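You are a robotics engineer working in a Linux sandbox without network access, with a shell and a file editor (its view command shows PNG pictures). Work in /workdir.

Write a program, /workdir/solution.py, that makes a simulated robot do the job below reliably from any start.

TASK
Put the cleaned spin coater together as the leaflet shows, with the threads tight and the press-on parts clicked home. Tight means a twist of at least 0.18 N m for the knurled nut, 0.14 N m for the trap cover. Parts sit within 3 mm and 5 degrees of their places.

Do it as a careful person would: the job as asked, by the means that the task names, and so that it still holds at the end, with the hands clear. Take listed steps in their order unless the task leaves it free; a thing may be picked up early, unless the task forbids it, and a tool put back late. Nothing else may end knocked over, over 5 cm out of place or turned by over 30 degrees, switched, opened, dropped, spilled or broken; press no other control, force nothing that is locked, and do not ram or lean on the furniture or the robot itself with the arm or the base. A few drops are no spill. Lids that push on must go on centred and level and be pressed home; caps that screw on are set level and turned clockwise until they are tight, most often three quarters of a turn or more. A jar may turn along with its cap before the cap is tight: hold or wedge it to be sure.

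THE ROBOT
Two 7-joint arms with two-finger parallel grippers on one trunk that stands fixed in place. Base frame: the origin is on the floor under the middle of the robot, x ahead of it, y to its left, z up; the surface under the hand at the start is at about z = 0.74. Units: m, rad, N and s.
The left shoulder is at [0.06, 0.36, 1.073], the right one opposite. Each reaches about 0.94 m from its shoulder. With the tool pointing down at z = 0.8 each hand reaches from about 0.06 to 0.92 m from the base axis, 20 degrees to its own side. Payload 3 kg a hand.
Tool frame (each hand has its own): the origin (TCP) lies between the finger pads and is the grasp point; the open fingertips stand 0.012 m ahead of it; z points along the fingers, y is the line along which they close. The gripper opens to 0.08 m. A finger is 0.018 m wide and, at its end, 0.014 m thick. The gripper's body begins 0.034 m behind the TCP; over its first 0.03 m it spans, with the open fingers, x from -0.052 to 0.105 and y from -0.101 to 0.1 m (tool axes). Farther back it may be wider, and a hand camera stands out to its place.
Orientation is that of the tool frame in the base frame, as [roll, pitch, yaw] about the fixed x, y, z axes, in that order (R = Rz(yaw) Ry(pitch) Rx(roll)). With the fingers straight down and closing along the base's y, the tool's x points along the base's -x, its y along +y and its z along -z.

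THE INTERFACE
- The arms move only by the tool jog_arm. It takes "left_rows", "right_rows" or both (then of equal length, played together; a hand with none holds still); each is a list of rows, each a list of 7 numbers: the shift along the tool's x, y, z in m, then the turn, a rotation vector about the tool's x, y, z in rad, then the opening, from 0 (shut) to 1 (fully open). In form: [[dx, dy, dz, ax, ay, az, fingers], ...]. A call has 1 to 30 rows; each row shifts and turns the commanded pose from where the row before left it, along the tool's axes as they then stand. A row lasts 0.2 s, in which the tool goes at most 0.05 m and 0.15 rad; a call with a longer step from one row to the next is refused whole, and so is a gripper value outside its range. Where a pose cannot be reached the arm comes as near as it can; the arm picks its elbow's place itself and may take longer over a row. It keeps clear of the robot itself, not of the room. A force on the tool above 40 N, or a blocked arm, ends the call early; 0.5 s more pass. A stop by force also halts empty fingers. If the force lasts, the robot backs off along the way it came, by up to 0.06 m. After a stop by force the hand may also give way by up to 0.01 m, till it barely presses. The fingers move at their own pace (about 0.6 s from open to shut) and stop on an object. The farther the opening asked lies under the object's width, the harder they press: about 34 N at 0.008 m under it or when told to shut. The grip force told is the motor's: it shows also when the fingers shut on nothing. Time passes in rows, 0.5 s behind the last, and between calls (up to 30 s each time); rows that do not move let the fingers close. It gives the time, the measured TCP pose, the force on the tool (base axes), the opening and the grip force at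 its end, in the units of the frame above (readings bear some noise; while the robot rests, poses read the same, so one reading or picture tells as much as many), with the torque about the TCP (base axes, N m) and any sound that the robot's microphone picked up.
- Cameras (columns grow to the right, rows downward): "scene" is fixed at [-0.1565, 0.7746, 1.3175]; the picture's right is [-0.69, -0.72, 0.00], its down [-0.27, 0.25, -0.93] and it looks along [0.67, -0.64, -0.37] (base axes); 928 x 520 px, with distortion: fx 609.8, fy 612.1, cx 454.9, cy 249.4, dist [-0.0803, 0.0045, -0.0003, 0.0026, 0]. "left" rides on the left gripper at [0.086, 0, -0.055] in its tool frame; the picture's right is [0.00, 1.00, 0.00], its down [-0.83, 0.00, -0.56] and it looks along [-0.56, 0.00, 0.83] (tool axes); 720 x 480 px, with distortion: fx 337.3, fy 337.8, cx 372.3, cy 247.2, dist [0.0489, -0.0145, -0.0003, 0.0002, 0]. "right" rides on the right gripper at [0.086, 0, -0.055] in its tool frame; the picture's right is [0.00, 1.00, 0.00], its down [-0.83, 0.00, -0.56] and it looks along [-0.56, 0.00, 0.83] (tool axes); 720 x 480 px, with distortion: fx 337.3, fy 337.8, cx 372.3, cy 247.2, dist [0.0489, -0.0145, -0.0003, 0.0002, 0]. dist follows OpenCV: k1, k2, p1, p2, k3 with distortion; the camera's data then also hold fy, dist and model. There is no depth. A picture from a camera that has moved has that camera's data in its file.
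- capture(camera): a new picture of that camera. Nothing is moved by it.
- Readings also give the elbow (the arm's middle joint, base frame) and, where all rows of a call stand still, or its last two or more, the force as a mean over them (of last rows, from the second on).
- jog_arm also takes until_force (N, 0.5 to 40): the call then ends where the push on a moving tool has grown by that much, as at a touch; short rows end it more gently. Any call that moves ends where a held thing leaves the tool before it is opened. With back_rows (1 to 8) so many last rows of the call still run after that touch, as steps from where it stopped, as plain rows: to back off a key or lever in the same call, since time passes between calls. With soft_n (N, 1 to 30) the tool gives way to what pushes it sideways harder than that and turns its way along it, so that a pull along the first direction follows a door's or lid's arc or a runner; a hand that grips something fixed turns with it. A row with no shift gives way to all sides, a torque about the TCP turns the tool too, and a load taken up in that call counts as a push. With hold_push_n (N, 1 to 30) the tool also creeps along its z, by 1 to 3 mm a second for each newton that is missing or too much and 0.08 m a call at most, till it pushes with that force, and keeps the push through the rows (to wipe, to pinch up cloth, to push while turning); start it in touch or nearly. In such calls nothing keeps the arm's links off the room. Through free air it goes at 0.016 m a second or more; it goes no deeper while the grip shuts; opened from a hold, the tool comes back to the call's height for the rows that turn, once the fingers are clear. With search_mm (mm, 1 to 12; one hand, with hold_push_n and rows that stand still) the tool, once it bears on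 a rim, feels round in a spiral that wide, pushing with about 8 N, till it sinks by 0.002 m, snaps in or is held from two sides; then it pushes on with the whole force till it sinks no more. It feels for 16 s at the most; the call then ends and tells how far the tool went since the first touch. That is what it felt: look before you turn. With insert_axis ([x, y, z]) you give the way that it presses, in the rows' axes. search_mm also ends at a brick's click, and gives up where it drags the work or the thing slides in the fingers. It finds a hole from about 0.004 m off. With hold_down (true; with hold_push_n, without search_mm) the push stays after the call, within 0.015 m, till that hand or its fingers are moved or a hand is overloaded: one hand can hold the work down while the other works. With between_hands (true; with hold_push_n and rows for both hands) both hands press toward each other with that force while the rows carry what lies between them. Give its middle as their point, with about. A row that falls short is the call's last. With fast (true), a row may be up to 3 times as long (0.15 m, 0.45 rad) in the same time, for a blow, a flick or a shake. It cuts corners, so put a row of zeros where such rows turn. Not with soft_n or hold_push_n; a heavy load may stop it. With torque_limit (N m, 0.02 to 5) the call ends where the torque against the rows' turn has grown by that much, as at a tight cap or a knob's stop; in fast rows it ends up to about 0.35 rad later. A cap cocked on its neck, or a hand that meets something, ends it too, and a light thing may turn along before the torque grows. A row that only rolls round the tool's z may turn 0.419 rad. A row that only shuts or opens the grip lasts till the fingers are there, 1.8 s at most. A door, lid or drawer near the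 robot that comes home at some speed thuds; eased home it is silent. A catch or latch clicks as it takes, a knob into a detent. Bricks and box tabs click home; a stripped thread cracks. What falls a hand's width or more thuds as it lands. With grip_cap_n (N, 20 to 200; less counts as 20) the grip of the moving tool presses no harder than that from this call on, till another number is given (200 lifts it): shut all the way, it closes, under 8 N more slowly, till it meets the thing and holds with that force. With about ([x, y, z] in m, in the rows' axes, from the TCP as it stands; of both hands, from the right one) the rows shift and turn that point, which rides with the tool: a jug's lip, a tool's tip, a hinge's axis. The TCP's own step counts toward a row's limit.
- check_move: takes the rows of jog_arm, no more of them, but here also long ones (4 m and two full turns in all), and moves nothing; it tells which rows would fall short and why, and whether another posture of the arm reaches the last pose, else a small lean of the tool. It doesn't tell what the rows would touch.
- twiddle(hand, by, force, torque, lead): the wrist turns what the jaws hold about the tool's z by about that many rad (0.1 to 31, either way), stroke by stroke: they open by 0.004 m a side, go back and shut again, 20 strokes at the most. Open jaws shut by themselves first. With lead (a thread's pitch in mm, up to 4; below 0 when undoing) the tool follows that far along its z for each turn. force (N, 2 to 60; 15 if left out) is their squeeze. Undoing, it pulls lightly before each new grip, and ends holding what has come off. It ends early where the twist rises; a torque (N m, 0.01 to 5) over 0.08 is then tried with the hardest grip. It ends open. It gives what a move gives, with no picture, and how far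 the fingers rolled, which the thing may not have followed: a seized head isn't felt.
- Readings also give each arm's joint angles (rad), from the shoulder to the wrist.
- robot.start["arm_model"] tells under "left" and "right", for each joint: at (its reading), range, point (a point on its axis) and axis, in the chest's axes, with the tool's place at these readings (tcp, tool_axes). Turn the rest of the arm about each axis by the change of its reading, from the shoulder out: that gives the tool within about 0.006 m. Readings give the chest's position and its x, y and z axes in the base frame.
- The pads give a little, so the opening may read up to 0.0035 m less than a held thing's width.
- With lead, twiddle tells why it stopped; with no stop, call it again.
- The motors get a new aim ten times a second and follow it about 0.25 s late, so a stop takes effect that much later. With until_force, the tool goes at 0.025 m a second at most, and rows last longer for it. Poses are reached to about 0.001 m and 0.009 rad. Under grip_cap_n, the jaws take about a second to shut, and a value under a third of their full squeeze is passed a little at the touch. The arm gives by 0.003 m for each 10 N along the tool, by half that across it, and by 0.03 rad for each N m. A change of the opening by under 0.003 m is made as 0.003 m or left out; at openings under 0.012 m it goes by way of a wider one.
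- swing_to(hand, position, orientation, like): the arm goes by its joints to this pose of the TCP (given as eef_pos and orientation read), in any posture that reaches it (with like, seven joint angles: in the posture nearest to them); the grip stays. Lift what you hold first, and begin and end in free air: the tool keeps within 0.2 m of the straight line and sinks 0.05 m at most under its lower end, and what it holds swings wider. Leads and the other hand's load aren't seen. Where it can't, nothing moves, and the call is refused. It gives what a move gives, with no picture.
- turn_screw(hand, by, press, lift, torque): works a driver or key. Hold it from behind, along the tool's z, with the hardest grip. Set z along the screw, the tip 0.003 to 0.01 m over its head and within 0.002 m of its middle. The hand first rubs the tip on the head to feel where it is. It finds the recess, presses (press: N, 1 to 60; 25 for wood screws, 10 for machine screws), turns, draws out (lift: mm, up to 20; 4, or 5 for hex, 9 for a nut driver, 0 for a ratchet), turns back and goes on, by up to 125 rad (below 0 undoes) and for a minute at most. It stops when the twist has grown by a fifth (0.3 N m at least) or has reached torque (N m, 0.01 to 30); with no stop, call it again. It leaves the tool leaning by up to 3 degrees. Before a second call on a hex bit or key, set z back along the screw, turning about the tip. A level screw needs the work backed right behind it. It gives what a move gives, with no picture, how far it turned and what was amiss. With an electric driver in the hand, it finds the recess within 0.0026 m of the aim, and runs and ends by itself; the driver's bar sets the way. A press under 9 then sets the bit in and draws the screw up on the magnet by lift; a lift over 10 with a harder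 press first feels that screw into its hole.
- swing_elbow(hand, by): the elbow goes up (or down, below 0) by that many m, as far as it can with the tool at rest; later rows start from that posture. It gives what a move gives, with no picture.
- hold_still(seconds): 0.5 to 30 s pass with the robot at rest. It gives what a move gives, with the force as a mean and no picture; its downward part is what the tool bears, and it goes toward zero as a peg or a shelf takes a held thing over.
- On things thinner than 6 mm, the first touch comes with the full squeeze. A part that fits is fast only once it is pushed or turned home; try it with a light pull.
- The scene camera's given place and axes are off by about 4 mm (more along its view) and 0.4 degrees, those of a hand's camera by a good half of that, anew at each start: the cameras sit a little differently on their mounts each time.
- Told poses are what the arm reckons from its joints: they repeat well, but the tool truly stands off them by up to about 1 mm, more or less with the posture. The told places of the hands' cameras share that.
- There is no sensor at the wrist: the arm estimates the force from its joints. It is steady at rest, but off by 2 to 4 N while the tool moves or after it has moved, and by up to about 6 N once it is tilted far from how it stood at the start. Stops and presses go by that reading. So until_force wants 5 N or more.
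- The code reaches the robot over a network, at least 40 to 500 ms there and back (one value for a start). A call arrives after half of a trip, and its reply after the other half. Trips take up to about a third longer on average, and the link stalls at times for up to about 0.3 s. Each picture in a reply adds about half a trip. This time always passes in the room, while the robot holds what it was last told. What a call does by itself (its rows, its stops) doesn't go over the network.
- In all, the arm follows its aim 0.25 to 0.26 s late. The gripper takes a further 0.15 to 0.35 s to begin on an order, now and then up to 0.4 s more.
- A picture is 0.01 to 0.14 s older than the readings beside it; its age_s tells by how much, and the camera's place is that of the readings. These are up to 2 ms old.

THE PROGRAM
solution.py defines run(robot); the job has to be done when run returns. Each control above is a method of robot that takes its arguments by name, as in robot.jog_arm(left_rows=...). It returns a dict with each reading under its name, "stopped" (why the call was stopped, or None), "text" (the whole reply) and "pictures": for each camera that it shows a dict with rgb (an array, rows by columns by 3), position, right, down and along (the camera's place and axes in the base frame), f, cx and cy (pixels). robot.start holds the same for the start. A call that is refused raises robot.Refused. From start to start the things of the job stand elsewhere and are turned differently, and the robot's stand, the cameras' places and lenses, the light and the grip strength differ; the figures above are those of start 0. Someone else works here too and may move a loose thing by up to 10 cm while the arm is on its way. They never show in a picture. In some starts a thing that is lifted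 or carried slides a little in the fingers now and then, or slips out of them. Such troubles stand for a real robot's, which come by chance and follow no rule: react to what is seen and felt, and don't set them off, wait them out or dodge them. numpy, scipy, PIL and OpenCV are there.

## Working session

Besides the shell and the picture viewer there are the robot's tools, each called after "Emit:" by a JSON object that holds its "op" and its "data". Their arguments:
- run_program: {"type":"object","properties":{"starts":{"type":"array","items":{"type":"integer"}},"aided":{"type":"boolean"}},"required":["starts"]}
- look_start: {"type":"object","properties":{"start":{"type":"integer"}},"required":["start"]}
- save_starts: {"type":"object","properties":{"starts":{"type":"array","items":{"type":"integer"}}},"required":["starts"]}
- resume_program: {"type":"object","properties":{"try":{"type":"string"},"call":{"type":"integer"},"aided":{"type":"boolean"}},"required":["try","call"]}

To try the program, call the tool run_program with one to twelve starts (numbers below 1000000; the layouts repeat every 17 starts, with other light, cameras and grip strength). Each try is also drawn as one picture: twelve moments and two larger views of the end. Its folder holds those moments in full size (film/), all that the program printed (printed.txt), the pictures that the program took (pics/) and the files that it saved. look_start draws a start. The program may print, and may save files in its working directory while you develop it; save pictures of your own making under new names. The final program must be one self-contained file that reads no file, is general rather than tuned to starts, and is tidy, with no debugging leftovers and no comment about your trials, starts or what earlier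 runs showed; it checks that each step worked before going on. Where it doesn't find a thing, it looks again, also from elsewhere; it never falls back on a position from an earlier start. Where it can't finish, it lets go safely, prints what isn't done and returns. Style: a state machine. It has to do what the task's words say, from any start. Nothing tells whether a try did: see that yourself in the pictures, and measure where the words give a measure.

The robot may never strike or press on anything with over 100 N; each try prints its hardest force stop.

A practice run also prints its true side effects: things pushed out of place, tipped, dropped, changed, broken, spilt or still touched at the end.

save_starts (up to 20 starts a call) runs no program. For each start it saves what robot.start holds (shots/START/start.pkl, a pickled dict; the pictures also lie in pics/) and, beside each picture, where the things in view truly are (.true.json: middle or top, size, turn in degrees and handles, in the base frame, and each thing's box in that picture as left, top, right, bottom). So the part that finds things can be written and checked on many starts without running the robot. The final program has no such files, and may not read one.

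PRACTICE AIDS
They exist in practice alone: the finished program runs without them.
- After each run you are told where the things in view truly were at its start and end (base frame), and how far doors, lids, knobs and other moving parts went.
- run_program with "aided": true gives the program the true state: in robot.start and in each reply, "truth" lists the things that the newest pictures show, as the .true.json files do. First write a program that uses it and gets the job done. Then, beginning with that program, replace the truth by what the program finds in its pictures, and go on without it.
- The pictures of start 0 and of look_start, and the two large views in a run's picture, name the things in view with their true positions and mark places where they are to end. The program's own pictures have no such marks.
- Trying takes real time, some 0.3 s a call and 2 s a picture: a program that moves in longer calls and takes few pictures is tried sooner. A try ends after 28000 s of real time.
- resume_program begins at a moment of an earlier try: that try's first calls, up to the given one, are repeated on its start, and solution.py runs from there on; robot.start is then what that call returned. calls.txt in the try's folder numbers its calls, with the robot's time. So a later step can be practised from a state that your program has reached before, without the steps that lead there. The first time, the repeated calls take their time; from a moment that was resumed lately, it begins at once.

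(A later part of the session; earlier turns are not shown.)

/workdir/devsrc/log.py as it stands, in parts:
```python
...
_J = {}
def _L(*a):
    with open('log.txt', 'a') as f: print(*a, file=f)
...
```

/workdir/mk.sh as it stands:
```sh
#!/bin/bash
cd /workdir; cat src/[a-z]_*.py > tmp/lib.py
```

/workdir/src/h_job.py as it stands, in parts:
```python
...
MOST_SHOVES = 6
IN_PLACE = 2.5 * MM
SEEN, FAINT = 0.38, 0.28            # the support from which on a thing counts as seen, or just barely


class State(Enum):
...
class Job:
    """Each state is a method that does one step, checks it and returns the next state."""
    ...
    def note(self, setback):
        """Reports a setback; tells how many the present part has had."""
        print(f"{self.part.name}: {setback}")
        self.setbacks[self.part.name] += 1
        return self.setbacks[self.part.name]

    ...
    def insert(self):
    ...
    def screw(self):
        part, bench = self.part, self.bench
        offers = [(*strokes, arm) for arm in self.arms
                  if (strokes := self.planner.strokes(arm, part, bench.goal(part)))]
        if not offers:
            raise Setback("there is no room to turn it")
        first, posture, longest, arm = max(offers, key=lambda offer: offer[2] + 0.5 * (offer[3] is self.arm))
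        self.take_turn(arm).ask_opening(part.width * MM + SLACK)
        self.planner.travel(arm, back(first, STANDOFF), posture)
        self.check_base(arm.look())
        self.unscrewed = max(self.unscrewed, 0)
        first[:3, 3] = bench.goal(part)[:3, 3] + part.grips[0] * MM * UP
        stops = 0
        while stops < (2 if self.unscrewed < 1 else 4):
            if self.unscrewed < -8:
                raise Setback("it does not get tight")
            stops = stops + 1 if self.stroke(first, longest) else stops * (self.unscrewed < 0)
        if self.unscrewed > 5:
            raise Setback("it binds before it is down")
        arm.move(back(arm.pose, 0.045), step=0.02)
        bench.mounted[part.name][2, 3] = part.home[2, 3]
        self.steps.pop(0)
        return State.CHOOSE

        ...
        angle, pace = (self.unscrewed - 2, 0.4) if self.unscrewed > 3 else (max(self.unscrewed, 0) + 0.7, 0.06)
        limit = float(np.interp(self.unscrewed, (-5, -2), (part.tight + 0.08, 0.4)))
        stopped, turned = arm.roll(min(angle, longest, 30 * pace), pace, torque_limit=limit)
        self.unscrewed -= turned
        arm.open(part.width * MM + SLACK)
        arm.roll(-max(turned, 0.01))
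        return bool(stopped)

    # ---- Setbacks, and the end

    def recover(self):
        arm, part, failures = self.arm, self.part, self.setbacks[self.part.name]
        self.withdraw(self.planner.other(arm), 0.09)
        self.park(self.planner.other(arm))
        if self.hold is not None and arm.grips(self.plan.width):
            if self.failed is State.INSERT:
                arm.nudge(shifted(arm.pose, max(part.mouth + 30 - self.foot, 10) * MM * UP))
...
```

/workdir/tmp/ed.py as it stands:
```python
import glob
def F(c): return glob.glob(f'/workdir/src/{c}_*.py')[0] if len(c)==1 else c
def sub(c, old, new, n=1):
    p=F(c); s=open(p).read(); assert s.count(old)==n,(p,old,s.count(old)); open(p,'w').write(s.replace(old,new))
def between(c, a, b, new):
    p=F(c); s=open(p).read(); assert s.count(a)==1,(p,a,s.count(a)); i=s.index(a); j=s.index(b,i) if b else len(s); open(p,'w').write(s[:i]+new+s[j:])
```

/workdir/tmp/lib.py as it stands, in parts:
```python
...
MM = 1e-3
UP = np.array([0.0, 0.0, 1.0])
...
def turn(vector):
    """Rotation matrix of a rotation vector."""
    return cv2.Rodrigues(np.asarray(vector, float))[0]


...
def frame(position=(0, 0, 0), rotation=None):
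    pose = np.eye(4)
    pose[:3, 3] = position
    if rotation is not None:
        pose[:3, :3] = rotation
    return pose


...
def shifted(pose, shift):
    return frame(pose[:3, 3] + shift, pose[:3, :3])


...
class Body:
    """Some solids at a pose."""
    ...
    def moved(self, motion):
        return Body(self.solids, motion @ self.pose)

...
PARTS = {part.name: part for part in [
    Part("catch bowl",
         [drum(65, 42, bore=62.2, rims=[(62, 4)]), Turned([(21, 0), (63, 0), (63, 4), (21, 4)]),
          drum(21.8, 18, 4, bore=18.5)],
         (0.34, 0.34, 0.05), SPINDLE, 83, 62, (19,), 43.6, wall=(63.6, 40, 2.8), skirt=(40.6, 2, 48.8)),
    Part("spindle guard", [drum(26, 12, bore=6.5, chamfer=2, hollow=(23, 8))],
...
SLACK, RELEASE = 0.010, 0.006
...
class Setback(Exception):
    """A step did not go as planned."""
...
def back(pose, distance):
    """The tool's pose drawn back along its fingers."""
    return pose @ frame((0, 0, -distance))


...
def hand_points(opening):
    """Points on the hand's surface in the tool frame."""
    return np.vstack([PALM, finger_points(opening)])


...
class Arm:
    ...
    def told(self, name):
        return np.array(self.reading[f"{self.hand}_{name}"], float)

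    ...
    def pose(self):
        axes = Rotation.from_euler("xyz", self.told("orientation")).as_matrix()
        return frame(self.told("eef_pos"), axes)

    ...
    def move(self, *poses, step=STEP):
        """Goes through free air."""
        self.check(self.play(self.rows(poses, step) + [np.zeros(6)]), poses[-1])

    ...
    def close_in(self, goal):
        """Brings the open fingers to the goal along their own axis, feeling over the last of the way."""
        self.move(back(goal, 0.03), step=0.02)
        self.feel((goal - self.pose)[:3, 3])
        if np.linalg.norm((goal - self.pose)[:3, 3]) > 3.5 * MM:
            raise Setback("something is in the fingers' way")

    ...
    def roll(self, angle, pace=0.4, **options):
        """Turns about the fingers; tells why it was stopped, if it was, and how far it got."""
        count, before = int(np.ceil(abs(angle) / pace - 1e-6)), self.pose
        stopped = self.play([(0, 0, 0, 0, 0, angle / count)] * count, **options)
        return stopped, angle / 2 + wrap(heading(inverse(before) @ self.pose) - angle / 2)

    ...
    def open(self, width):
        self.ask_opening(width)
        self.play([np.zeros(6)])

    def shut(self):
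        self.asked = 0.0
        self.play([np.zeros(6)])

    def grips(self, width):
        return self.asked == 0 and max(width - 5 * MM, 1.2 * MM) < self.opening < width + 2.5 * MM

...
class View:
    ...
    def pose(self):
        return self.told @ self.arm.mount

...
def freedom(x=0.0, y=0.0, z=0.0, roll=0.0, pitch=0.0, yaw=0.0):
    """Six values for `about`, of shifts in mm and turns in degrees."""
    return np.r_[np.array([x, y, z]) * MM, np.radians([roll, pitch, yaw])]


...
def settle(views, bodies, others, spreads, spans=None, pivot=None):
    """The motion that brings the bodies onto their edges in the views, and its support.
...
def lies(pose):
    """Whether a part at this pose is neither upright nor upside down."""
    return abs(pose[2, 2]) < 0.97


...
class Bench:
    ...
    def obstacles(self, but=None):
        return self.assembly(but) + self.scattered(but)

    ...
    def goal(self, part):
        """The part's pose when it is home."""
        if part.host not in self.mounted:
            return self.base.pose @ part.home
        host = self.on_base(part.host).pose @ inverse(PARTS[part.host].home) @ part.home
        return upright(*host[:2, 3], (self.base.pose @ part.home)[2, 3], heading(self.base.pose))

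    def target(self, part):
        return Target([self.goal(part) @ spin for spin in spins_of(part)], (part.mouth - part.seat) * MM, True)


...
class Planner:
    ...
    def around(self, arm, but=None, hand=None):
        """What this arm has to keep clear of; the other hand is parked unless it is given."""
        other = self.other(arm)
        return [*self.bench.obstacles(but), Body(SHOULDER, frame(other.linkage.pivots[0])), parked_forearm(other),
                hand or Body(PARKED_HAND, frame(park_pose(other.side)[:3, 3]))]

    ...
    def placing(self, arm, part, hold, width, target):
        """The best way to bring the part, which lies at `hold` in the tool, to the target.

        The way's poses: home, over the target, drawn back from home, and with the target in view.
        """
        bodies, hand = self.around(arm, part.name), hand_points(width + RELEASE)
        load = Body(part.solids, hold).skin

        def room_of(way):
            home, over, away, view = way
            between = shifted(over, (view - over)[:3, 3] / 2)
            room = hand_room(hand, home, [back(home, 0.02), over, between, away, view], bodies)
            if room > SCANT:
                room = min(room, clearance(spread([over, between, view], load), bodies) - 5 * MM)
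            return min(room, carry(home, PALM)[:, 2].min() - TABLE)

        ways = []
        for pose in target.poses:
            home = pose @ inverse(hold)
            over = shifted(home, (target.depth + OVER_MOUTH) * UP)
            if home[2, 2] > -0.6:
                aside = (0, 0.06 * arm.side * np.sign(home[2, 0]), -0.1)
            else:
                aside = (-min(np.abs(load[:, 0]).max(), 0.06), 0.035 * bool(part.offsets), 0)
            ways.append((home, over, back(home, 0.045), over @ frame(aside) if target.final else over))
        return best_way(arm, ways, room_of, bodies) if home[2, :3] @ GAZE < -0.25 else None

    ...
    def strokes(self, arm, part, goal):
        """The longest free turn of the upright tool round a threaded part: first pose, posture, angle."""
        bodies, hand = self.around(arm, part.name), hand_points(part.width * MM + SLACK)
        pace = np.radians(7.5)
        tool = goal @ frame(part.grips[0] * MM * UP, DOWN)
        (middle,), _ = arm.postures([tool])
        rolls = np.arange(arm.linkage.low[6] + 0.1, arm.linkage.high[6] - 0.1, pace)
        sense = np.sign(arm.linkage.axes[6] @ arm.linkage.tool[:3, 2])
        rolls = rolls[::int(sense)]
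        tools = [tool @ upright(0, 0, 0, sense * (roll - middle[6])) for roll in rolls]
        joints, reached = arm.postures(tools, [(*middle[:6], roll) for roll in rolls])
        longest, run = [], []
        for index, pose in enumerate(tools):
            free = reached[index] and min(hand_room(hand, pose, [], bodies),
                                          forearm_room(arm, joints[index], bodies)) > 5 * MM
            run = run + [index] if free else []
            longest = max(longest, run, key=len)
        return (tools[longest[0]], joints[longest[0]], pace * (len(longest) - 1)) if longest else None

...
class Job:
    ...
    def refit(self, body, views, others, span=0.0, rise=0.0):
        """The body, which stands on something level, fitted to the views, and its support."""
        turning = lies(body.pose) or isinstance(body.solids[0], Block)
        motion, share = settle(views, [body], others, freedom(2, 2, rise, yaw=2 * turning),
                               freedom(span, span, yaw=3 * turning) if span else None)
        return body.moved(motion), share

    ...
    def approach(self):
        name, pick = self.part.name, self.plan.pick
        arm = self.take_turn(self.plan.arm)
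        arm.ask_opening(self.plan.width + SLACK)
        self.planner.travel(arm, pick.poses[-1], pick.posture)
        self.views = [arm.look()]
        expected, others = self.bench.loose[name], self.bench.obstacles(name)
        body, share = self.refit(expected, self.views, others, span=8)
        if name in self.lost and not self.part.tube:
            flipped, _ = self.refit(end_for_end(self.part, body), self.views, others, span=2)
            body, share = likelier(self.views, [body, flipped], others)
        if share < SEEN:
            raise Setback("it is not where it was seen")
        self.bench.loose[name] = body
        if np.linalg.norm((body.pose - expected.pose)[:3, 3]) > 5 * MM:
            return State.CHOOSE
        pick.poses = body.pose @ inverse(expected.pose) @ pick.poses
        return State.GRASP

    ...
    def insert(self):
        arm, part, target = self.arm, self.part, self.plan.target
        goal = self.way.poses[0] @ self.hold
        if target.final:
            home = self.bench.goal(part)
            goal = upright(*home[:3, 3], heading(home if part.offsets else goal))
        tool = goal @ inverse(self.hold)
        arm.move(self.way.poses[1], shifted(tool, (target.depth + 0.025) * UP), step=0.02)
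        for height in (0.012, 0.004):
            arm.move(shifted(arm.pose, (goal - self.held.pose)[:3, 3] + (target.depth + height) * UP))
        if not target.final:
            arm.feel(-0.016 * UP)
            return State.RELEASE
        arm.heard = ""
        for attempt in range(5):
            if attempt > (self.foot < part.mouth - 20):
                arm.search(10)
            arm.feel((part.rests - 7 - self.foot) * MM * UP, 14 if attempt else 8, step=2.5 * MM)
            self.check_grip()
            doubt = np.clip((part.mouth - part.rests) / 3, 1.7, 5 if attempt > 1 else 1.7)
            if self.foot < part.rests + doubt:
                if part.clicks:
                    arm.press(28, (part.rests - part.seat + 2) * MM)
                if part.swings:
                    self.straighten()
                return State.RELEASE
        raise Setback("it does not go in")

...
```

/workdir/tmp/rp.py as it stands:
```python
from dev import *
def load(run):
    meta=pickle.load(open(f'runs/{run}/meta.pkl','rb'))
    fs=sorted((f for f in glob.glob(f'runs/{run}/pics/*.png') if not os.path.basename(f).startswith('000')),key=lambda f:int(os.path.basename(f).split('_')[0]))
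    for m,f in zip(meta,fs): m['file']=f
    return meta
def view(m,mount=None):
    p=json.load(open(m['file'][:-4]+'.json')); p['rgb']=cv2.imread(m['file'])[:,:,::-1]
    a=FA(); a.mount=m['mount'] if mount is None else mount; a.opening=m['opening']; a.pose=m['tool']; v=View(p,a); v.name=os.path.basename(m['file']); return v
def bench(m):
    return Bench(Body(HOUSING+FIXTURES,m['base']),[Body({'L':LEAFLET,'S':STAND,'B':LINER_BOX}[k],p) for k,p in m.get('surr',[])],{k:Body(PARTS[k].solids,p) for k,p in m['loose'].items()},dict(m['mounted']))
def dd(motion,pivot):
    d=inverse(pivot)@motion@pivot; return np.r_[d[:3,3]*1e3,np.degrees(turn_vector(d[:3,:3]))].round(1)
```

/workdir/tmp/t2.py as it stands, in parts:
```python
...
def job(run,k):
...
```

View /workdir/tmp/o.png

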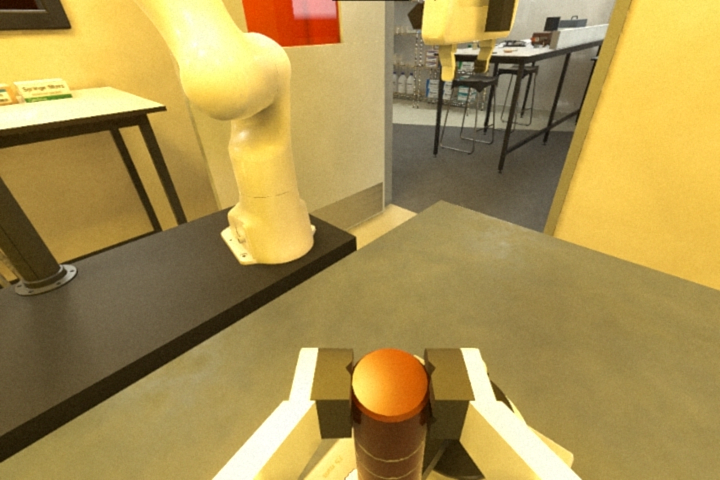

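```bash
cd /workdir/tmp; cat > e1.py <<'E'
from ed import *
sub('g','''            ways.append((home, over, back(home, 0.045), over @ frame(aside) if target.final else over))
''','''            dip = turn((0, -max(0.35 + home[2, 2], 0), 0))
            ways.append((home, over, back(home, 0.045), over @ frame(aside, dip) if target.final else over))
''')
sub('g','''        bodies, hand = self.around(arm, part.name), hand_points(part.width * MM + SLACK)
        pace = np.radians(7.5)
''','''        bodies, hand = self.around(arm, part.name), hand_points(part.width * MM + SLACK)
        hand[:, 2] = np.minimum(hand[:, 2], 8 * MM)   # the fingertips may come close to what the part bears on
        pace = np.radians(7.5)
''')
s=open('../src/h_job.py').read()
a=s.index("        stops = 0\n        while stops"); b=s.index("    # ---- Setbacks, and the end")
s=s[:a]+'''        self.run_down(first, longest)
        for angle in (0.7, 1.0, 0.85, 1.15, 0.78, 1.08, 0.93, 1.23):   # each ends elsewhere on the knurl
            stopped, twist = self.stroke(first, min(angle, longest), SLOW_ROLL, 0.6)
            if stopped or twist > part.tight + 0.07:
                break
        else:
            self.note("it turns no further, but the fingers slip before its twist can be read")
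        arm.move(back(arm.pose, 0.045), step=0.02)
        bench.mounted[part.name][2, 3] = part.home[2, 3]
        self.steps.pop(0)
        return State.CHOOSE

    def run_down(self, first, longest):
        """Turns the threaded part, slowly near the end, till its twist has stopped several strokes.

        The twist asked for is well over the one needed, for its reading is rough on the move.
        It is lowered where the count of turns shows that the fingers slip.
        """
        stops = 0
        while stops < (2 if self.unscrewed < 1 else 4):
            if self.unscrewed < -8:
                raise Setback("it does not get tight")
            angle, pace = (self.unscrewed - 2, 0.4) if self.unscrewed > 3 else (max(self.unscrewed, 0) + 0.7, SLOW_ROLL)
            limit = float(np.interp(self.unscrewed, (-5, -2), (self.part.tight + 0.08, 0.4)))
            stopped, _ = self.stroke(first, min(angle, longest, 30 * pace), pace, limit)
            stops = stops + 1 if stopped else stops * (self.unscrewed < 0)
        if self.unscrewed > 5:
            raise Setback("it binds before it is down")

    def stroke(self, first, angle, pace, limit):
        """Takes the threaded part anew and turns it on; tells whether it stopped, and the twist that it bore.

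        That twist is what the wrist loses as the fingers open, which leaves out the reading's offset.
        """
        arm, part = self.arm, self.part
        tool = shifted(first, max(self.unscrewed, 0) / (2 * np.pi) * part.pitch * MM * UP)
        if arm.pose[2, 3] > tool[2, 3] + 0.01:
            arm.close_in(tool)
        arm.move(tool)
        arm.shut()
        if not arm.grips(part.width * MM):
            raise Setback("the fingers did not close on it")
        stopped, turned = arm.roll(angle, pace, torque_limit=limit)
        self.unscrewed -= turned
        wound_up = arm.told("torque")[2]
        arm.open(part.width * MM + SLACK)
        twist = wound_up - arm.told("torque")[2]
        arm.roll(-max(turned, 0.01))
        return bool(stopped), twist

'''+s[b:]
s=s.replace("IN_PLACE = 2.5 * MM\n","IN_PLACE = 2.5 * MM\nSLOW_ROLL = 0.06                    # rad a row\n")
open('../src/h_job.py','w').write(s)
E
python3 e1.py; cd ..; ./mk.sh; cat >> devsrc/log.py <<'E'
_stk = Job.stroke
def _stk2(self, first, angle, pace, limit):
    r = _stk(self, first, angle, pace, limit); t = self.arm.reading.get('truth') or []; t = t['things'] if isinstance(t, dict) else t
    _L('    STROKE %.2f %.2f lim %.2f stop %d twist %.2f left %.1f' % (angle, pace, limit, r[0], r[1], self.unscrewed), [x['yaw'] for x in t if x['name'] == self.part.name]); return r
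Job.stroke = _stk2
E
cat > devsrc/x9.py <<'E'

_ch0 = Job.choose
def _ch1(self):
    if not _J.get('again'):
        _J['again'] = 1; self.steps.insert(0, PARTS['knurled nut'])
    return _ch0(self)
Job.choose = _ch1
E
cat > tmp/s11.py <<'E'
from t2 import *
import re
for run in sorted(glob.glob('runs/032*')):
    run=run[5:]
    for l in open(f'runs/{run}/log.txt'):
        if l.startswith('SCREW'):
            k=int(l.split('pic=')[1]); j,M=job(run,k+1); part=PARTS[re.match(r'SCREW (.*) t=',l)[1]]
            print(run,part.name,[(s:=j.planner.strokes(a,part,j.bench.goal(part))) and round(s[2],2) for a in j.arms])
E
python3 tmp/s11.py; python3 tmp/res.py 032_start145 'CHOOSE knurled nut t=1528' 0 3 devsrc/x9.py
```

```text
032_start136 trap cover [None, np.float64(2.09)]
032_start136 knurled nut [np.float64(4.71), np.float64(4.71)]
032_start139 trap cover [None, np.float64(0.79)]
032_start139 knurled nut [None, np.float64(4.71)]
032_start140 trap cover [np.float64(0.92), np.float64(2.09)]
032_start140 knurled nut [np.float64(4.71), np.float64(4.71)]
032_start142 trap cover [np.float64(2.23), None]
032_start142 knurled nut [np.float64(4.71), np.float64(4.71)]
032_start145 trap cover [np.float64(0.79), np.float64(2.09)]
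032_start145 knurled nut [np.float64(4.71), np.float64(4.71)]
032_start146 trap cover [np.float64(0.92), np.float64(2.09)]
032_start146 knurled nut [np.float64(4.71), np.float64(4.71)]
032_start148 trap cover [np.float64(1.31), np.float64(2.09)]
032_start148 knurled nut [np.float64(4.71), np.float64(4.71)]
032_start151 trap cover [np.float64(2.23), np.float64(1.05)]
032_start151 knurled nut [np.float64(4.71), np.float64(4.71)]
CHOOSE knurled nut t=1528 call=869 pic=174
```

Emit:
{"op": "resume_program", "data": {"try": "032_start145", "call": 869, "aided": true}}

```text
start 145: the program ran to its end; ended at 1811 s after 126 calls; force stops 0; side effects: none; picture: runs/040_start145/film.png
truly, at the start (base frame, m): coater base middle [0.578, 0.143, 0.842], turned -87.0 degrees; catch bowl middle [0.555, 0.381, 0.761], turned -90.0 degrees; spindle guard middle [0.377, 0.192, 0.746], turned -5.0 degrees; fragment adapter middle [0.688, -0.367, 0.745], turned -125.0 degrees; splash ring middle [0.781, 0.348, 0.759], turned -104.0 degrees; coater lid middle [0.594, 0.547, 0.753], turned -77.0 degrees; post sleeve middle [0.449, -0.076, 0.769], turned -3.0 degrees; dispense arm middle [0.422, 0.325, 0.748], turned 62.0 degrees; syringe filter middle [0.774, -0.287, 0.762], turned -78.0 degrees; bronze element middle [0.376, -0.32, 0.752], turned 34.0 degrees; waste jar middle [0.531, -0.07, 0.765], turned -52.0 degrees; medium chuck middle [0.425, 0.022, 0.751], turned -135.0 degrees; small chuck middle [0.506, -0.352, 0.751], turned -126.0 degrees; large chuck middle [0.481, -0.173, 0.751], turned 30.0 degrees; knurled nut middle [0.626, -0.189, 0.748], turned -175.0 degrees; resist syringe middle [0.669, -0.209, 0.751], turned 87.0 degrees
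truly, at the end (base frame, m): coater base middle [0.578, 0.143, 0.842], turned -87.0 degrees; catch bowl middle [0.576, 0.201, 0.824], turned -3.0 degrees; splash ring middle [0.576, 0.201, 0.857], turned -100.0 degrees; coater lid middle [0.577, 0.201, 0.884], turned -114.0 degrees; post sleeve middle [0.58, 0.095, 0.882], turned 61.0 degrees; dispense arm middle [0.578, 0.148, 0.919], turned -88.0 degrees; syringe filter middle [0.575, 0.201, 0.923], turned 39.0 degrees; waste jar middle [0.571, 0.032, 0.828], turned -50.0 degrees; medium chuck middle [0.642, 0.098, 0.814], turned -45.0 degrees; small chuck middle [0.52, 0.093, 0.814], turned -103.0 degrees; knurled nut middle [0.58, 0.096, 0.935], turned 146.0 degrees; resist syringe middle [0.575, 0.201, 0.974], turned 81.0 degrees; syringe head middle [0.575, 0.201, 1.015], turned 16.0 degrees; trap cover middle [0.641, 0.036, 0.824], turned 1.0 degrees; vent cap middle [0.571, 0.032, 0.853], turned -173.0 degrees; speed knob middle [0.517, 0.03, 0.814], turned 14.0 degrees
The spin coater is put together.
```

```bash
cd /workdir; grep -v "TRUE\|has_slid" runs/040*/log.txt | cut -c1-170 | head -110; grep TRUE runs/040*/log.txt | tail -1
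```

```text
CHOOSE syringe filter t=1528 call=0 pic=0
SCREW knurled nut t=1528 call=0 pic=0
    fit refit_base d [-0.2 -0.1  0.3] deg [ 0.  0. -0.] sup 0.69 n 1769
    play {'until_force': 8.0} 7  F [0.6 0.3 1.1] Mz 0.04 op 36.3   
    play {'torque_limit': 0.4} 12  F [ 4.3 -0.8  0.7] Mz -0.02 op 26.1  row 3 (left hand): the torque grew by the amount asked; the commanded pose is n 0.0
    STROKE 0.70 0.06 lim 0.40 stop 1 twist -0.10 left -0.1 [145.0]
    play {'torque_limit': 0.4} 12  F [ 1.  -1.   1.3] Mz 0.07 op 25.4  row 11 (left hand): the torque grew by the amount asked; the commanded pose is  -0.1
    STROKE 0.70 0.06 lim 0.40 stop 1 twist 0.03 left -0.5 [144.0]
    play {'torque_limit': 0.6} 12  F [ 2.5 -0.9 -1.3] Mz 0.26 op 26.4   -0.5
    STROKE 0.70 0.06 lim 0.60 stop 0 twist 0.28 left -1.2 [143.0]
CHOOSE knurled nut t=1562 call=21 pic=1
    plan right tilt 0 room 7.0 syringe filter final True q [ 0.1  0.8 -0.   1.5 -0.   0.9 -0.4] cpu 0
APPROACH syringe filter t=1562 call=21 pic=1
    fit refit d [-0.2  0.4  0. ] deg [0. 0. 0.] sup 0.71 n 178
GRASP syringe filter t=1580 call=31 pic=2
    play {'until_force': 8.0} 7  F [-0.9  1.4  1.1] Mz 0.20 op 39.9   
    fit refit d [-0.2 -0.2  0.5] deg [0. 0. 0.] sup 0.60 n 359
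    fit refit d [ 0.6 -0.7  0. ] deg [0. 0. 0.] sup 0.51 n 140
    hold [ 0.3 -0.8 37.2] op 28.7 gf 30.7
BRING syringe filter t=1588 call=37 pic=4
    truth-held [-0.5 -0.   0. ] tilt 1
    fit refit_base d [-0.3  0.3  0.2] deg [0. 0. 0.] sup 0.61 n 405
    fit refit d [1.8 0.1 0. ] deg [ 0.   0.  -1.8] sup 0.61 n 104
    room 5.1 q [ 0.8  0.8  0.   0.9 -0.   1.4 -0.8] planned [ 0.8  0.8  0.   0.9 -0.   1.4 -0.8]
INSERT syringe filter t=1594 call=41 pic=5
    play {'until_force': 8} 15 foot 180.8 off [0.9 0.8] F [ 0.5  3.5 -2.6] Mz 0.13 op 28.7  row 7 (right hand): TOUCH; the  
    play {'hold_push_n': 10, 'search_mm': 4} 10 foot 173.8 off [-2.1  1.8] F [4.  1.  6.2] Mz 0.04 op 28.7   
    play {'until_force': 14} 8 foot 159.9 off [-1.8  1.3] F [ 0.2 -0.6 18.3] Mz 0.14 op 28.7   
    play {'until_force': 15} 3 foot 160.6 off [-3.4  1.3] F [3.8 4.7 8.5] Mz 0.16 op 28.7   
RELEASE syringe filter t=1625 call=50 pic=5
    MOVE ERR 5.9 mm 9 mrad move [ 0.8  0.8  0.1  1.1 -0.   1.2 -0.8] 
INSPECT syringe filter t=1628 call=52 pic=5
    fit refit_base d [-0.1 -0.1  0.2] deg [0.  0.  0.1] sup 0.60 n 322
    fit refit d [-1.   0.4  0. ] deg [0. 0. 0.] sup 0.68 n 157
    mounted syringe filter [-1.4 -1.2 -0.2] 
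CHOOSE syringe filter t=1628 call=53 pic=6
    plan right tilt 0 room 7.0 resist syringe final True q [ 0.2  0.7 -0.   1.7 -0.   0.7 -1.4] cpu 1
APPROACH resist syringe t=1628 call=53 pic=6
    fit refit d [ 0.3 -0.1  0. ] deg [ 0.   0.  -1.5] sup 0.47 n 326
GRASP resist syringe t=1638 call=58 pic=7
    play {'until_force': 8.0} 7  F [0.2 0.8 1.4] Mz 0.27 op 31.7   
    fit refit d [-0.1 -0.2  0.2] deg [0.  0.  0.8] sup 0.42 n 601
    fit refit d [-0.2  1.1  0. ] deg [0. 0. 0.] sup 0.28 n 154
    hold [-59.    0.7   3.1] op 20.5 gf 31.5
BRING resist syringe t=1646 call=64 pic=9
    truth-held [  2.2  -3.2 -10.1] tilt 19
    fit refit_base d [ 0.2 -0.1  0. ] deg [ 0.   0.  -0.1] sup 0.66 n 422
    fit refit d [-0.1  0.   0. ] deg [0. 0. 0.] sup 0.77 n 169
    room 7.0 q [0.3 0.8 0.2 1.2 1.  1.7 1.1] planned [0.3 0.8 0.2 1.2 1.  1.7 1.1]
INSERT resist syringe t=1653 call=68 pic=10
    play {'until_force': 8} 8 foot 209.1 off [0.8 0.2] F [2.  1.3 2.2] Mz 0.16 op 20.5  row 4 (right hand): TOUCH; the  
    play {'hold_push_n': 10, 'search_mm': 4} 10 foot 206.0 off [1.1 0.8] F [-1.  -3.6 10.1] Mz 0.02 op 20.5   
    play {'until_force': 14} 6 foot 205.3 off [1.8 1.3] F [ 1.8 -2.1  3.6] Mz -0.11 op 20.5 snap row 6 (right hand): TOUCH; the  
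    play {'hold_push_n': 10, 'search_mm': 4} 10 foot 203.1 off [2.2 1.6] F [ 1.5  1.8 10.3] Mz 0.29 op 20.5   
    play {'until_force': 14} 5 foot 203.2 off [2.3 1.2] F [2.5 2.3 3.4] Mz 0.36 op 20.5  row 5 (right hand): TOUCH; the  
    play {'hold_push_n': 10, 'search_mm': 4} 10 foot 201.6 off [3.  1.4] F [ 1.3 -1.4  9.7] Mz 0.08 op 20.5   
    play {'until_force': 14} 4 foot 201.6 off [3.3 1.2] F [ 1.9 -0.5  4.1] Mz 0.16 op 20.5  row 4 (right hand): TOUCH; the  
    play {'hold_push_n': 10, 'search_mm': 4} 10 foot 199.7 off [3.2 1.9] F [ 0.3 -0.4  7.2] Mz 0.23 op 20.5   
    play {'until_force': 14} 4 foot 199.7 off [3.2 1.9] F [ 2.  -0.5  1.5] Mz 0.19 op 20.5  row 4 (right hand): TOUCH; the  
      press [0. 0. 0.] z 998.8 F [ 0.7 -0.2  3.3] snap
    play {'until_force': 15} 4 foot 199.9 off [1.8 1.5] F [4.9 0.5 4.2] Mz 0.24 op 20.5   
    play {'until_force': 15} 2 foot 200.0 off [1. 1.] F [5.6 1.1 1.6] Mz 0.20 op 20.5   
RELEASE resist syringe t=1742 call=84 pic=10
INSPECT resist syringe t=1746 call=86 pic=10
    fit refit_base d [ 1.9 -0.8  0. ] deg [0. 0. 0.] sup 0.43 n 198
    fit refit d [ 0.8 -1.6  0. ] deg [0. 0. 0.] sup 0.67 n 318
    mounted resist syringe [-1.6 -1.3 -0. ] 
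CHOOSE resist syringe t=1746 call=87 pic=11
    plan left tilt 8 room 7.0 syringe head final True q [ 0.6  1.1 -0.   1.  -0.   1.2 -0.1] cpu 3
APPROACH syringe head t=1746 call=87 pic=11
    fit refit d [-0.6  0.4  0. ] deg [0. 0. 0.] sup 0.69 n 137
GRASP syringe head t=1771 call=99 pic=12
    play {'until_force': 8.0} 6  F [ 2.9 -1.   2.1] Mz 0.26 op 38.9   
    fit refit d [ 0.1 -0.1 -0. ] deg [0. 0. 0.] sup 0.67 n 274
    fit refit d [-0.1 -0.6  0. ] deg [0. 0. 0.] sup 0.64 n 89
    hold [-2.1 -0.6 14.7] op 28.1 gf 31.0
BRING syringe head t=1779 call=105 pic=14
    truth-held [0.5 0.3 0.4] tilt 0
    fit refit_base d [-2.   0.9  0.3] deg [0.  0.  0.1] sup 0.68 n 1969
    fit refit d [ 1.4 -1.4  0. ] deg [0. 0. 0.] sup 0.59 n 309
    room 6.0 q [ 0.4  0.1 -0.   1.9 -0.   1.3 -0.3] planned [ 0.3  0.1  0.   1.9 -0.   1.3 -0.3]
INSERT syringe head t=1788 call=110 pic=15
    play {'until_force': 8} 6 foot 268.8 off [-0.1 -0.5] F [ 3.7 -1.1  1.1] Mz 0.23 op 28.1  row 6 (left hand): TOUCH; the c 
      press [-0.6  0.   4.2] z 1023.8 F [ 4.2 -0.7  6.2] 
      press [-0.6  0.1  3.8] z 1022.7 F [ 2.7 -0.5 11.2] 
      press [-0.3 -0.   3.1] z 1022.0 F [ 1.8  0.2 16.6] 
    play {} 1 foot 263.5 off [ 0.5 -0.2] F [ 2.9  0.4 13.7] Mz 0.18 op 28.1 snap  
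      press [ 0.  -0.   2.4] z 1018.7 F [ 2.9  0.4 13.7] snap
      press [ 0.5  0.6 -8.3] z 1018.8 F [4.5 0.1 0.2] snap
RELEASE syringe head t=1800 call=119 pic=15
INSPECT syringe head t=1803 call=121 pic=15
    fit refit_base d [0.1 0.3 0.3] deg [ 0.  0. -0.] sup 0.68 n 1829
    fit refit d [ 0.6 -0.2  0. ] deg [0. 0. 0.] sup 0.65 n 137
    mounted syringe head [ 0.2  0.5 -0.3] 
CHOOSE  t=1803 call=122 pic=16
FINISH  t=1803 call=122 pic=16
    TRUE [(' arm', [0.578, 0.148, 0.919], -88.0, 0), ('lter', [0.575, 0.201, 0.923], 39.0, 0), (' nut', [0.58, 0.096, 0.935], 146.0, 0), ('inge', [0.575, 0.201, 0.974], 81.0, 0)]
```

```bash
cd /workdir/tmp; cat > e2.py <<'E'
from ed import *
sub('h','''            if self.foot < part.rests + doubt:
''','''            if self.foot < part.rests + doubt or (part.clicks and "snap" in arm.heard):
''')
E
python3 e2.py; cd ..; ./mk.sh; cat > tmp/s12.py <<'E'
from rp import *
M=load('040_start145'); m=M[6]; print(m['state'],m['part']); v=view(m); b=bench(m); n='resist syringe'
body=b.loose[n]; print(body.centre*1e3)
import time
for span in (8,11,12):
    t=time.time(); mo,s=settle([v],[body],b.obstacles(n),freedom(2,2,0,yaw=2),freedom(span,span,yaw=3)); print(span,body.moved(mo).centre*1e3,s,time.time()-t)
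for dz in (-10,0,10):
    bb=Body(body.solids,body.pose@frame((0,0,dz*MM))); mo,s=settle([v],[bb],b.obstacles(n),freedom(2,2,0,yaw=2),freedom(2,2,yaw=3)); print(dz,bb.moved(mo).centre*1e3,s)
E
python3 tmp/s12.py; awk 'length>120' tmp/lib.py; python3 -m pyflakes tmp/lib.py 2>&1 | head; grep -h -A1 "^BRING resist" runs/03[02]*/log.txt | grep truth | head; grep -h -A3 "^INSERT resist" runs/03[02]*/log.txt | grep "until_force': 8}" | cut -c1-70
```

```text
approach resist syringe
[ 724.61 -219.28  750.89]
8 [ 724.88 -219.35  750.89] 0.47409975719265274 0.07170319557189941
11 [ 724.71 -208.2   750.89] 0.6129144442689843 0.1185760498046875
12 [ 724.68 -208.19  750.89] 0.6131440903200605 0.14351463317871094
-10 [ 724.17 -208.25  750.89] 0.6147817983724635
0 [ 724.88 -219.35  750.89] 0.47409975719265274
10 [ 724.88 -229.9   750.89] 0.4167610893349047
python3.13: No module named pyflakes
    play {'until_force': 8} 7 foot 197.6 off [0.7 0.2] F [-1.1 -1.4  3
    play {'until_force': 8} 8 foot 198.3 off [ 0.  -0.6] F [-1.1 -1.7 
    play {'until_force': 8} 7 foot 204.6 off [0.1 0.4] F [ 0.   2.2 -2
    play {'until_force': 8} 7 foot 204.5 off [ 0.3 -0.1] F [-2.  -4.1 
    play {'until_force': 8} 7 foot 204.0 off [0.2 0.4] F [-0.2  2.6  0
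    play {'until_force': 8} 7 foot 197.0 off [-0.1  0.9] F [ 0.8  4.6 
    play {'until_force': 8} 8 foot 199.6 off [0.1 0.2] F [ 0.4 -0.2 -0
    play {'until_force': 8} 7 foot 198.3 off [ 0.1 -0.1] F [-2.5  0.1 
    play {'until_force': 8} 7 foot 204.5 off [ 0.  -0.1] F [ 2.7  1.4 
    play {'until_force': 8} 7 foot 199.4 off [-0.3  0.4] F [ 5.8  2.6 
    play {'until_force': 8} 7 foot 197.1 off [ 0.8 -0.6] F [ 1.2 -0.9 
    play {'until_force': 8} 7 foot 197.9 off [ 0.  -0.6] F [ 0.2  2.1 
    play {'until_force': 8} 7 foot 208.5 off [1.1 0.2] F [ 0.  -1.  -0
    play {'until_force': 8} 7 foot 198.9 off [ 1.2 -0.4] F [ 2.  -2.1 
    play {'until_force': 8} 7 foot 196.5 off [ 0.6 -0.2] F [-0.7 -1.5 
    play {'until_force': 8} 7 foot 197.5 off [-0.  -0.7] F [4.9 2.9 0.
```

```bash
cd /workdir/tmp; cat > e3.py <<'E'
from ed import *
sub('h','''        body, share = self.refit(expected, self.views, others, span=8)
''','''        body, share = self.refit(expected, self.views, others, span=12 if lies(expected.pose) else 8)
''')
E
python3 e3.py; cd ..; ./mk.sh; cp tmp/lib.py solution.py; python3 -c "import solution"; (timeout 150 python3 tmp/p1.py 7 8 13 14 > tmp/p1a.txt 2>&1 & timeout 150 python3 tmp/p1.py 16 3 2 0 > tmp/p1b.txt 2>&1; wait); cut -c1-600 tmp/p1a.txt tmp/p1b.txt | tail -30; md5sum solution.py
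```

```text
7 33s over0
8 27s over0
13 27s over0
14 34s over0
16 29s over0
3 78s over174 bowl:SHOVEr[-155   41]/46<2s> lid:SHOVEr[-20 -77]/80<5s> jar->[ 0.4  -0.22] cap->[ 0.4  -0.22] cove:L+15[0.8] cove->[ 0.4  -0.22] cove:R[0.8] chucs->[ 0.4  -0.22] chucm->[ 0.4  -0.22] slee:L+45
2 28s over0
226da816c1d8c9541e284be48b2be94b  solution.py
```

```bash
cd /workdir; rm -rf src_final2; cp -r src src_final2
```

```text
(no output)
```

Emit:
{"op": "run_program", "data": {"starts": [160,161,166,167,169,172]}}

```text
start 160: the program ran to its end; ended at 1513 s after 963 calls; force stops 0; side effects: none; picture: runs/041_start160/film.png
truly, at the start (base frame, m): coater base middle [0.436, 0.096, 0.842], turned -174.0 degrees; catch bowl middle [0.518, 0.363, 0.761], turned 95.0 degrees; spindle guard middle [0.505, -0.282, 0.746], turned -87.0 degrees; fragment adapter middle [0.767, -0.141, 0.745], turned -9.0 degrees; splash ring middle [0.711, 0.197, 0.759], turned -158.0 degrees; coater lid middle [0.714, 0.423, 0.753], turned -15.0 degrees; post sleeve middle [0.434, -0.398, 0.769], turned 28.0 degrees; dispense arm middle [0.371, 0.366, 0.748], turned 86.0 degrees; syringe filter middle [0.685, -0.429, 0.762], turned 100.0 degrees; waste jar middle [0.381, -0.3, 0.765], turned -88.0 degrees; medium chuck middle [0.47, -0.185, 0.751], turned 12.0 degrees; small chuck middle [0.821, -0.43, 0.751], turned 118.0 degrees; large chuck middle [0.615, -0.36, 0.751], turned -69.0 degrees; knurled nut middle [0.684, -0.364, 0.748], turned 114.0 degrees; resist syringe middle [0.557, -0.065, 0.751], turned -25.0 degrees; syringe head middle [0.617, -0.131, 0.751], turned 29.0 degrees
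truly, at the end (base frame, m): coater base middle [0.436, 0.096, 0.842], turned -174.0 degrees; catch bowl middle [0.494, 0.101, 0.824], turned 60.0 degrees; splash ring middle [0.494, 0.1, 0.857], turned -172.0 degrees; coater lid middle [0.495, 0.1, 0.884], turned -54.0 degrees; post sleeve middle [0.388, 0.091, 0.882], turned 89.0 degrees; dispense arm middle [0.441, 0.096, 0.919], turned -174.0 degrees; syringe filter middle [0.493, 0.102, 0.923], turned 85.0 degrees; waste jar middle [0.325, 0.097, 0.828], turned 38.0 degrees; medium chuck middle [0.395, 0.029, 0.814], turned 41.0 degrees; small chuck middle [0.383, 0.151, 0.814], turned 72.0 degrees; knurled nut middle [0.389, 0.091, 0.935], turned 92.0 degrees; resist syringe middle [0.493, 0.102, 0.974], turned -85.0 degrees; syringe head middle [0.493, 0.102, 1.014], turned 35.0 degrees; trap cover middle [0.332, 0.027, 0.824], turned 132.0 degrees; vent cap middle [0.325, 0.097, 0.853], turned 35.0 degrees; speed knob middle [0.32, 0.151, 0.814], turned 116.0 degrees
waste jar: it is not where it was seen
medium chuck: stopped in row 4 (right hand): the held thing left the tool; the commanded pose is now the measured one
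The spin coater is put together.

start 161: the program ran to its end; ended at 1489 s after 905 calls; force stops 0; side effects: none; picture: runs/041_start161/film.png
truly, at the start (base frame, m): coater base middle [0.561, 0.037, 0.842], turned -180.0 degrees; catch bowl middle [0.611, 0.234, 0.761], turned -103.0 degrees; spindle guard middle [0.654, -0.213, 0.746], turned 152.0 degrees; fragment adapter middle [0.568, -0.413, 0.745], turned -104.0 degrees; splash ring middle [0.892, 0.186, 0.759], turned 9.0 degrees; coater lid middle [0.558, 0.482, 0.753], turned 107.0 degrees; post sleeve middle [0.756, -0.503, 0.769], turned 87.0 degrees; dispense arm middle [0.824, 0.423, 0.748], turned -3.0 degrees; syringe filter middle [0.759, 0.167, 0.762], turned -22.0 degrees; bronze element middle [0.506, -0.259, 0.752], turned 98.0 degrees; waste jar middle [0.645, -0.537, 0.765], turned -25.0 degrees; medium chuck middle [0.503, -0.152, 0.751], turned -174.0 degrees; small chuck middle [0.54, -0.337, 0.751], turned -135.0 degrees; large chuck middle [0.806, -0.109, 0.751], turned -155.0 degrees; knurled nut middle [0.361, -0.3, 0.748], turned 53.0 degrees; resist syringe middle [0.795, -0.424, 0.751], turned 41.0 degrees
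truly, at the end (base frame, m): coater base middle [0.561, 0.037, 0.842], turned -180.0 degrees; catch bowl middle [0.619, 0.037, 0.824], turned -111.0 degrees; splash ring middle [0.618, 0.036, 0.857], turned 126.0 degrees; coater lid middle [0.618, 0.037, 0.884], turned 67.0 degrees; post sleeve middle [0.514, 0.037, 0.882], turned 87.0 degrees; dispense arm middle [0.567, 0.038, 0.919], turned -180.0 degrees; syringe filter middle [0.619, 0.038, 0.923], turned 16.0 degrees; waste jar middle [0.451, 0.049, 0.828], turned 108.0 degrees; medium chuck middle [0.514, -0.025, 0.814], turned -154.0 degrees; small chuck middle [0.514, 0.097, 0.814], turned -15.0 degrees; knurled nut middle [0.514, 0.037, 0.935], turned -63.0 degrees; resist syringe middle [0.619, 0.038, 0.974], turned 127.0 degrees; syringe head middle [0.619, 0.038, 1.014], turned -26.0 degrees; trap cover middle [0.451, -0.021, 0.824], turned 149.0 degrees; vent cap middle [0.451, 0.049, 0.853], turned -84.0 degrees; speed knob middle [0.451, 0.103, 0.814], turned 32.0 degrees
splash ring: stopped (left hand): the held thing left the tool; the commanded pose is now the measured one
The spin coater is put together.

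start 166: the program ran to its end; ended at 1487 s after 1000 calls; force stops 0; side effects: none; picture: runs/041_start166/film.png
truly, at the start (base frame, m): coater base middle [0.424, -0.096, 0.842], turned -177.0 degrees; catch bowl middle [0.449, 0.125, 0.761], turned -108.0 degrees; spindle guard middle [0.572, -0.464, 0.746], turned 156.0 degrees; fragment adapter middle [0.805, -0.023, 0.745], turned -14.0 degrees; splash ring middle [0.765, 0.14, 0.759], turned -118.0 degrees; coater lid middle [0.421, 0.314, 0.753], turned -30.0 degrees; post sleeve middle [0.583, -0.538, 0.769], turned 85.0 degrees; dispense arm middle [0.667, 0.414, 0.748], turned -65.0 degrees; syringe filter middle [0.73, -0.012, 0.762], turned 66.0 degrees; bronze element middle [0.651, -0.337, 0.752], turned 163.0 degrees; waste jar middle [0.759, -0.545, 0.765], turned 45.0 degrees; medium chuck middle [0.506, -0.341, 0.751], turned 119.0 degrees; small chuck middle [0.466, -0.425, 0.751], turned 173.0 degrees; large chuck middle [0.662, -0.2, 0.751], turned -111.0 degrees; resist syringe middle [0.57, -0.59, 0.751], turned -13.0 degrees; syringe head middle [0.373, -0.257, 0.751], turned 27.0 degrees
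truly, at the end (base frame, m): coater base middle [0.424, -0.096, 0.842], turned -177.0 degrees; catch bowl middle [0.482, -0.094, 0.824], turned -124.0 degrees; splash ring middle [0.482, -0.093, 0.857], turned -134.0 degrees; coater lid middle [0.482, -0.094, 0.884], turned -67.0 degrees; post sleeve middle [0.376, -0.098, 0.882], turned 150.0 degrees; dispense arm middle [0.429, -0.095, 0.919], turned -177.0 degrees; syringe filter middle [0.481, -0.093, 0.923], turned 176.0 degrees; waste jar middle [0.314, -0.089, 0.828], turned 159.0 degrees; medium chuck middle [0.379, -0.16, 0.814], turned -8.0 degrees; resist syringe middle [0.481, -0.093, 0.974], turned -7.0 degrees; trap cover middle [0.317, -0.159, 0.824], turned -6.0 degrees; vent cap middle [0.314, -0.089, 0.853], turned 39.0 degrees
catch bowl: stopped in row 4 (right hand): the held thing left the tool; the commanded pose is now the measured one
syringe filter: it is not where it was seen
The spin coater is put together.

start 167: the program ran to its end; ended at 2032 s after 1278 calls; force stops 0; side effects: none; picture: runs/041_start167/film.png
truly, at the start (base frame, m): coater base middle [0.597, 0.141, 0.842], turned -89.0 degrees; catch bowl middle [0.361, 0.459, 0.761], turned -132.0 degrees; spindle guard middle [0.492, -0.348, 0.746], turned -30.0 degrees; fragment adapter middle [0.786, 0.173, 0.745], turned -177.0 degrees; splash ring middle [0.665, 0.385, 0.759], turned -75.0 degrees; coater lid middle [0.346, 0.238, 0.753], turned -72.0 degrees; post sleeve middle [0.488, -0.198, 0.769], turned 42.0 degrees; dispense arm middle [0.731, 0.573, 0.748], turned -74.0 degrees; syringe filter middle [0.787, 0.094, 0.762], turned 111.0 degrees; bronze element middle [0.538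, -0.137, 0.752], turned -6.0 degrees; waste jar middle [0.594, -0.164, 0.765], turned 36.0 degrees; medium chuck middle [0.594, -0.088, 0.751], turned 126.0 degrees; small chuck middle [0.683, -0.216, 0.751], turned 19.0 degrees; large chuck middle [0.451, 0.04, 0.751], turned 86.0 degrees; knurled nut middle [0.471, -0.045, 0.748], turned -87.0 degrees; resist syringe middle [0.732, -0.28, 0.751], turned 153.0 degrees
truly, at the end (base frame, m): coater base middle [0.597, 0.14, 0.842], turned -89.0 degrees; catch bowl middle [0.596, 0.198, 0.824], turned -130.0 degrees; fragment adapter middle [0.596, 0.198, 0.857], turned -175.0 degrees; splash ring middle [0.597, 0.198, 0.857], turned -55.0 degrees; coater lid middle [0.597, 0.198, 0.884], turned -30.0 degrees; post sleeve middle [0.599, 0.093, 0.882], turned 135.0 degrees; dispense arm middle [0.597, 0.146, 0.919], turned -89.0 degrees; syringe filter middle [0.596, 0.199, 0.923], turned 61.0 degrees; waste jar middle [0.587, 0.03, 0.828], turned -132.0 degrees; medium chuck middle [0.66, 0.095, 0.814], turned 127.0 degrees; small chuck middle [0.538, 0.092, 0.814], turned 21.0 degrees; knurled nut middle [0.598, 0.093, 0.935], turned -121.0 degrees; resist syringe middle [0.596, 0.199, 0.974], turned -168.0 degrees; syringe head middle [0.596, 0.199, 1.014], turned 29.0 degrees; trap cover middle [0.658, 0.032, 0.824], turned 130.0 degrees; vent cap middle [0.587, 0.03, 0.853], turned 63.0 degrees
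post sleeve: there is no way to take it
post sleeve: it was not found
post sleeve: there is no way to take it
post sleeve: there is no way to take it
post sleeve: there is no way to take it
The spin coater is put together.

start 169: the program ran to its end; ended at 1436 s after 772 calls; force stops 0; side effects: none; picture: runs/041_start169/film.png
truly, at the start (base frame, m): coater base middle [0.43, 0.042, 0.842], turned 15.0 degrees; catch bowl middle [0.479, 0.322, 0.761], turned 87.0 degrees; spindle guard middle [0.54, -0.139, 0.746], turned 29.0 degrees; fragment adapter middle [0.667, -0.164, 0.745], turned -100.0 degrees; splash ring middle [0.888, 0.172, 0.759], turned 104.0 degrees; coater lid middle [0.666, 0.438, 0.753], turned -56.0 degrees; post sleeve middle [0.692, -0.437, 0.769], turned 103.0 degrees; dispense arm middle [0.523, 0.486, 0.748], turned -97.0 degrees; syringe filter middle [0.763, 0.129, 0.762], turned -43.0 degrees; bronze element middle [0.438, -0.165, 0.752], turned 58.0 degrees; waste jar middle [0.343, -0.13, 0.765], turned 123.0 degrees; medium chuck middle [0.675, -0.278, 0.751], turned -76.0 degrees; small chuck middle [0.708, 0.024, 0.751], turned 16.0 degrees; large chuck middle [0.567, -0.355, 0.751], turned 4.0 degrees; resist syringe middle [0.748, -0.04, 0.751], turned -40.0 degrees; syringe head middle [0.638, -0.081, 0.751], turned 157.0 degrees
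truly, at the end (base frame, m): coater base middle [0.429, 0.042, 0.842], turned 15.0 degrees; catch bowl middle [0.374, 0.027, 0.824], turned 22.0 degrees; splash ring middle [0.375, 0.027, 0.857], turned -168.0 degrees; coater lid middle [0.375, 0.027, 0.884], turned -91.0 degrees; post sleeve middle [0.475, 0.054, 0.882], turned 152.0 degrees; dispense arm middle [0.424, 0.039, 0.919], turned 16.0 degrees; syringe filter middle [0.374, 0.024, 0.923], turned 12.0 degrees; waste jar middle [0.539, 0.06, 0.828], turned 158.0 degrees; medium chuck middle [0.458, 0.114, 0.814], turned -20.0 degrees; small chuck middle [0.491, -0.004, 0.814], turned 113.0 degrees; knurled nut middle [0.475, 0.054, 0.935], turned -153.0 degrees; resist syringe middle [0.374, 0.024, 0.974], turned -94.0 degrees; syringe head middle [0.374, 0.024, 1.014], turned 152.0 degrees; trap cover middle [0.52, 0.127, 0.824], turned 54.0 degrees; vent cap middle [0.539, 0.06, 0.853], turned 38.0 degrees; speed knob middle [0.553, 0.007, 0.814], turned 115.0 degrees
The spin coater is put together.

start 172: the program ran to its end; ended at 1556 s after 1032 calls; force stops 0; side effects: none; picture: runs/041_start172/film.png
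truly, at the start (base frame, m): coater base middle [0.597, 0.159, 0.842], turned -94.0 degrees; catch bowl middle [0.577, 0.428, 0.761], turned -126.0 degrees; spindle guard middle [0.445, -0.064, 0.746], turned 63.0 degrees; fragment adapter middle [0.391, 0.161, 0.745], turned 59.0 degrees; splash ring middle [0.855, 0.271, 0.759], turned 45.0 degrees; coater lid middle [0.528, 0.63, 0.753], turned 158.0 degrees; post sleeve middle [0.655, -0.23, 0.769], turned -13.0 degrees; dispense arm middle [0.718, 0.528, 0.748], turned 105.0 degrees; syringe filter middle [0.672, -0.066, 0.762], turned -59.0 degrees; bronze element middle [0.729, 0.009, 0.752], turned -117.0 degrees; waste jar middle [0.648, -0.133, 0.765], turned -30.0 degrees; medium chuck middle [0.682, -0.412, 0.751], turned -172.0 degrees; large chuck middle [0.373, -0.246, 0.751], turned -125.0 degrees; knurled nut middle [0.512, -0.117, 0.748], turned -74.0 degrees; resist syringe middle [0.528, -0.204, 0.751], turned -18.0 degrees; syringe head middle [0.429, 0.013, 0.751], turned 63.0 degrees
truly, at the end (base frame, m): coater base middle [0.597, 0.159, 0.842], turned -95.0 degrees; catch bowl middle [0.601, 0.216, 0.824], turned -88.0 degrees; splash ring middle [0.6, 0.216, 0.857], turned 40.0 degrees; coater lid middle [0.6, 0.216, 0.884], turned 113.0 degrees; post sleeve middle [0.593, 0.112, 0.882], turned 92.0 degrees; dispense arm middle [0.597, 0.164, 0.919], turned -94.0 degrees; syringe filter middle [0.6, 0.217, 0.923], turned -105.0 degrees; waste jar middle [0.575, 0.05, 0.828], turned 36.0 degrees; medium chuck middle [0.655, 0.107, 0.814], turned 144.0 degrees; small chuck middle [0.533, 0.116, 0.814], turned -113.0 degrees; knurled nut middle [0.593, 0.112, 0.935], turned -127.0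 degrees; resist syringe middle [0.6, 0.217, 0.974], turned 45.0 degrees; syringe head middle [0.6, 0.217, 1.014], turned 129.0 degrees; trap cover middle [0.646, 0.045, 0.824], turned 151.0 degrees; vent cap middle [0.575, 0.05, 0.853], turned -93.0 degrees; speed knob middle [0.522, 0.054, 0.814], turned 27.0 degrees
catch bowl: stopped in row 5 (left hand): the held thing left the tool; the commanded pose is now the measured one
trap cover: stopped in row 4 (right hand): the held thing left the tool; the commanded pose is now the measured one
dispense arm: it does not lie between the fingers
The spin coater is put together.
```

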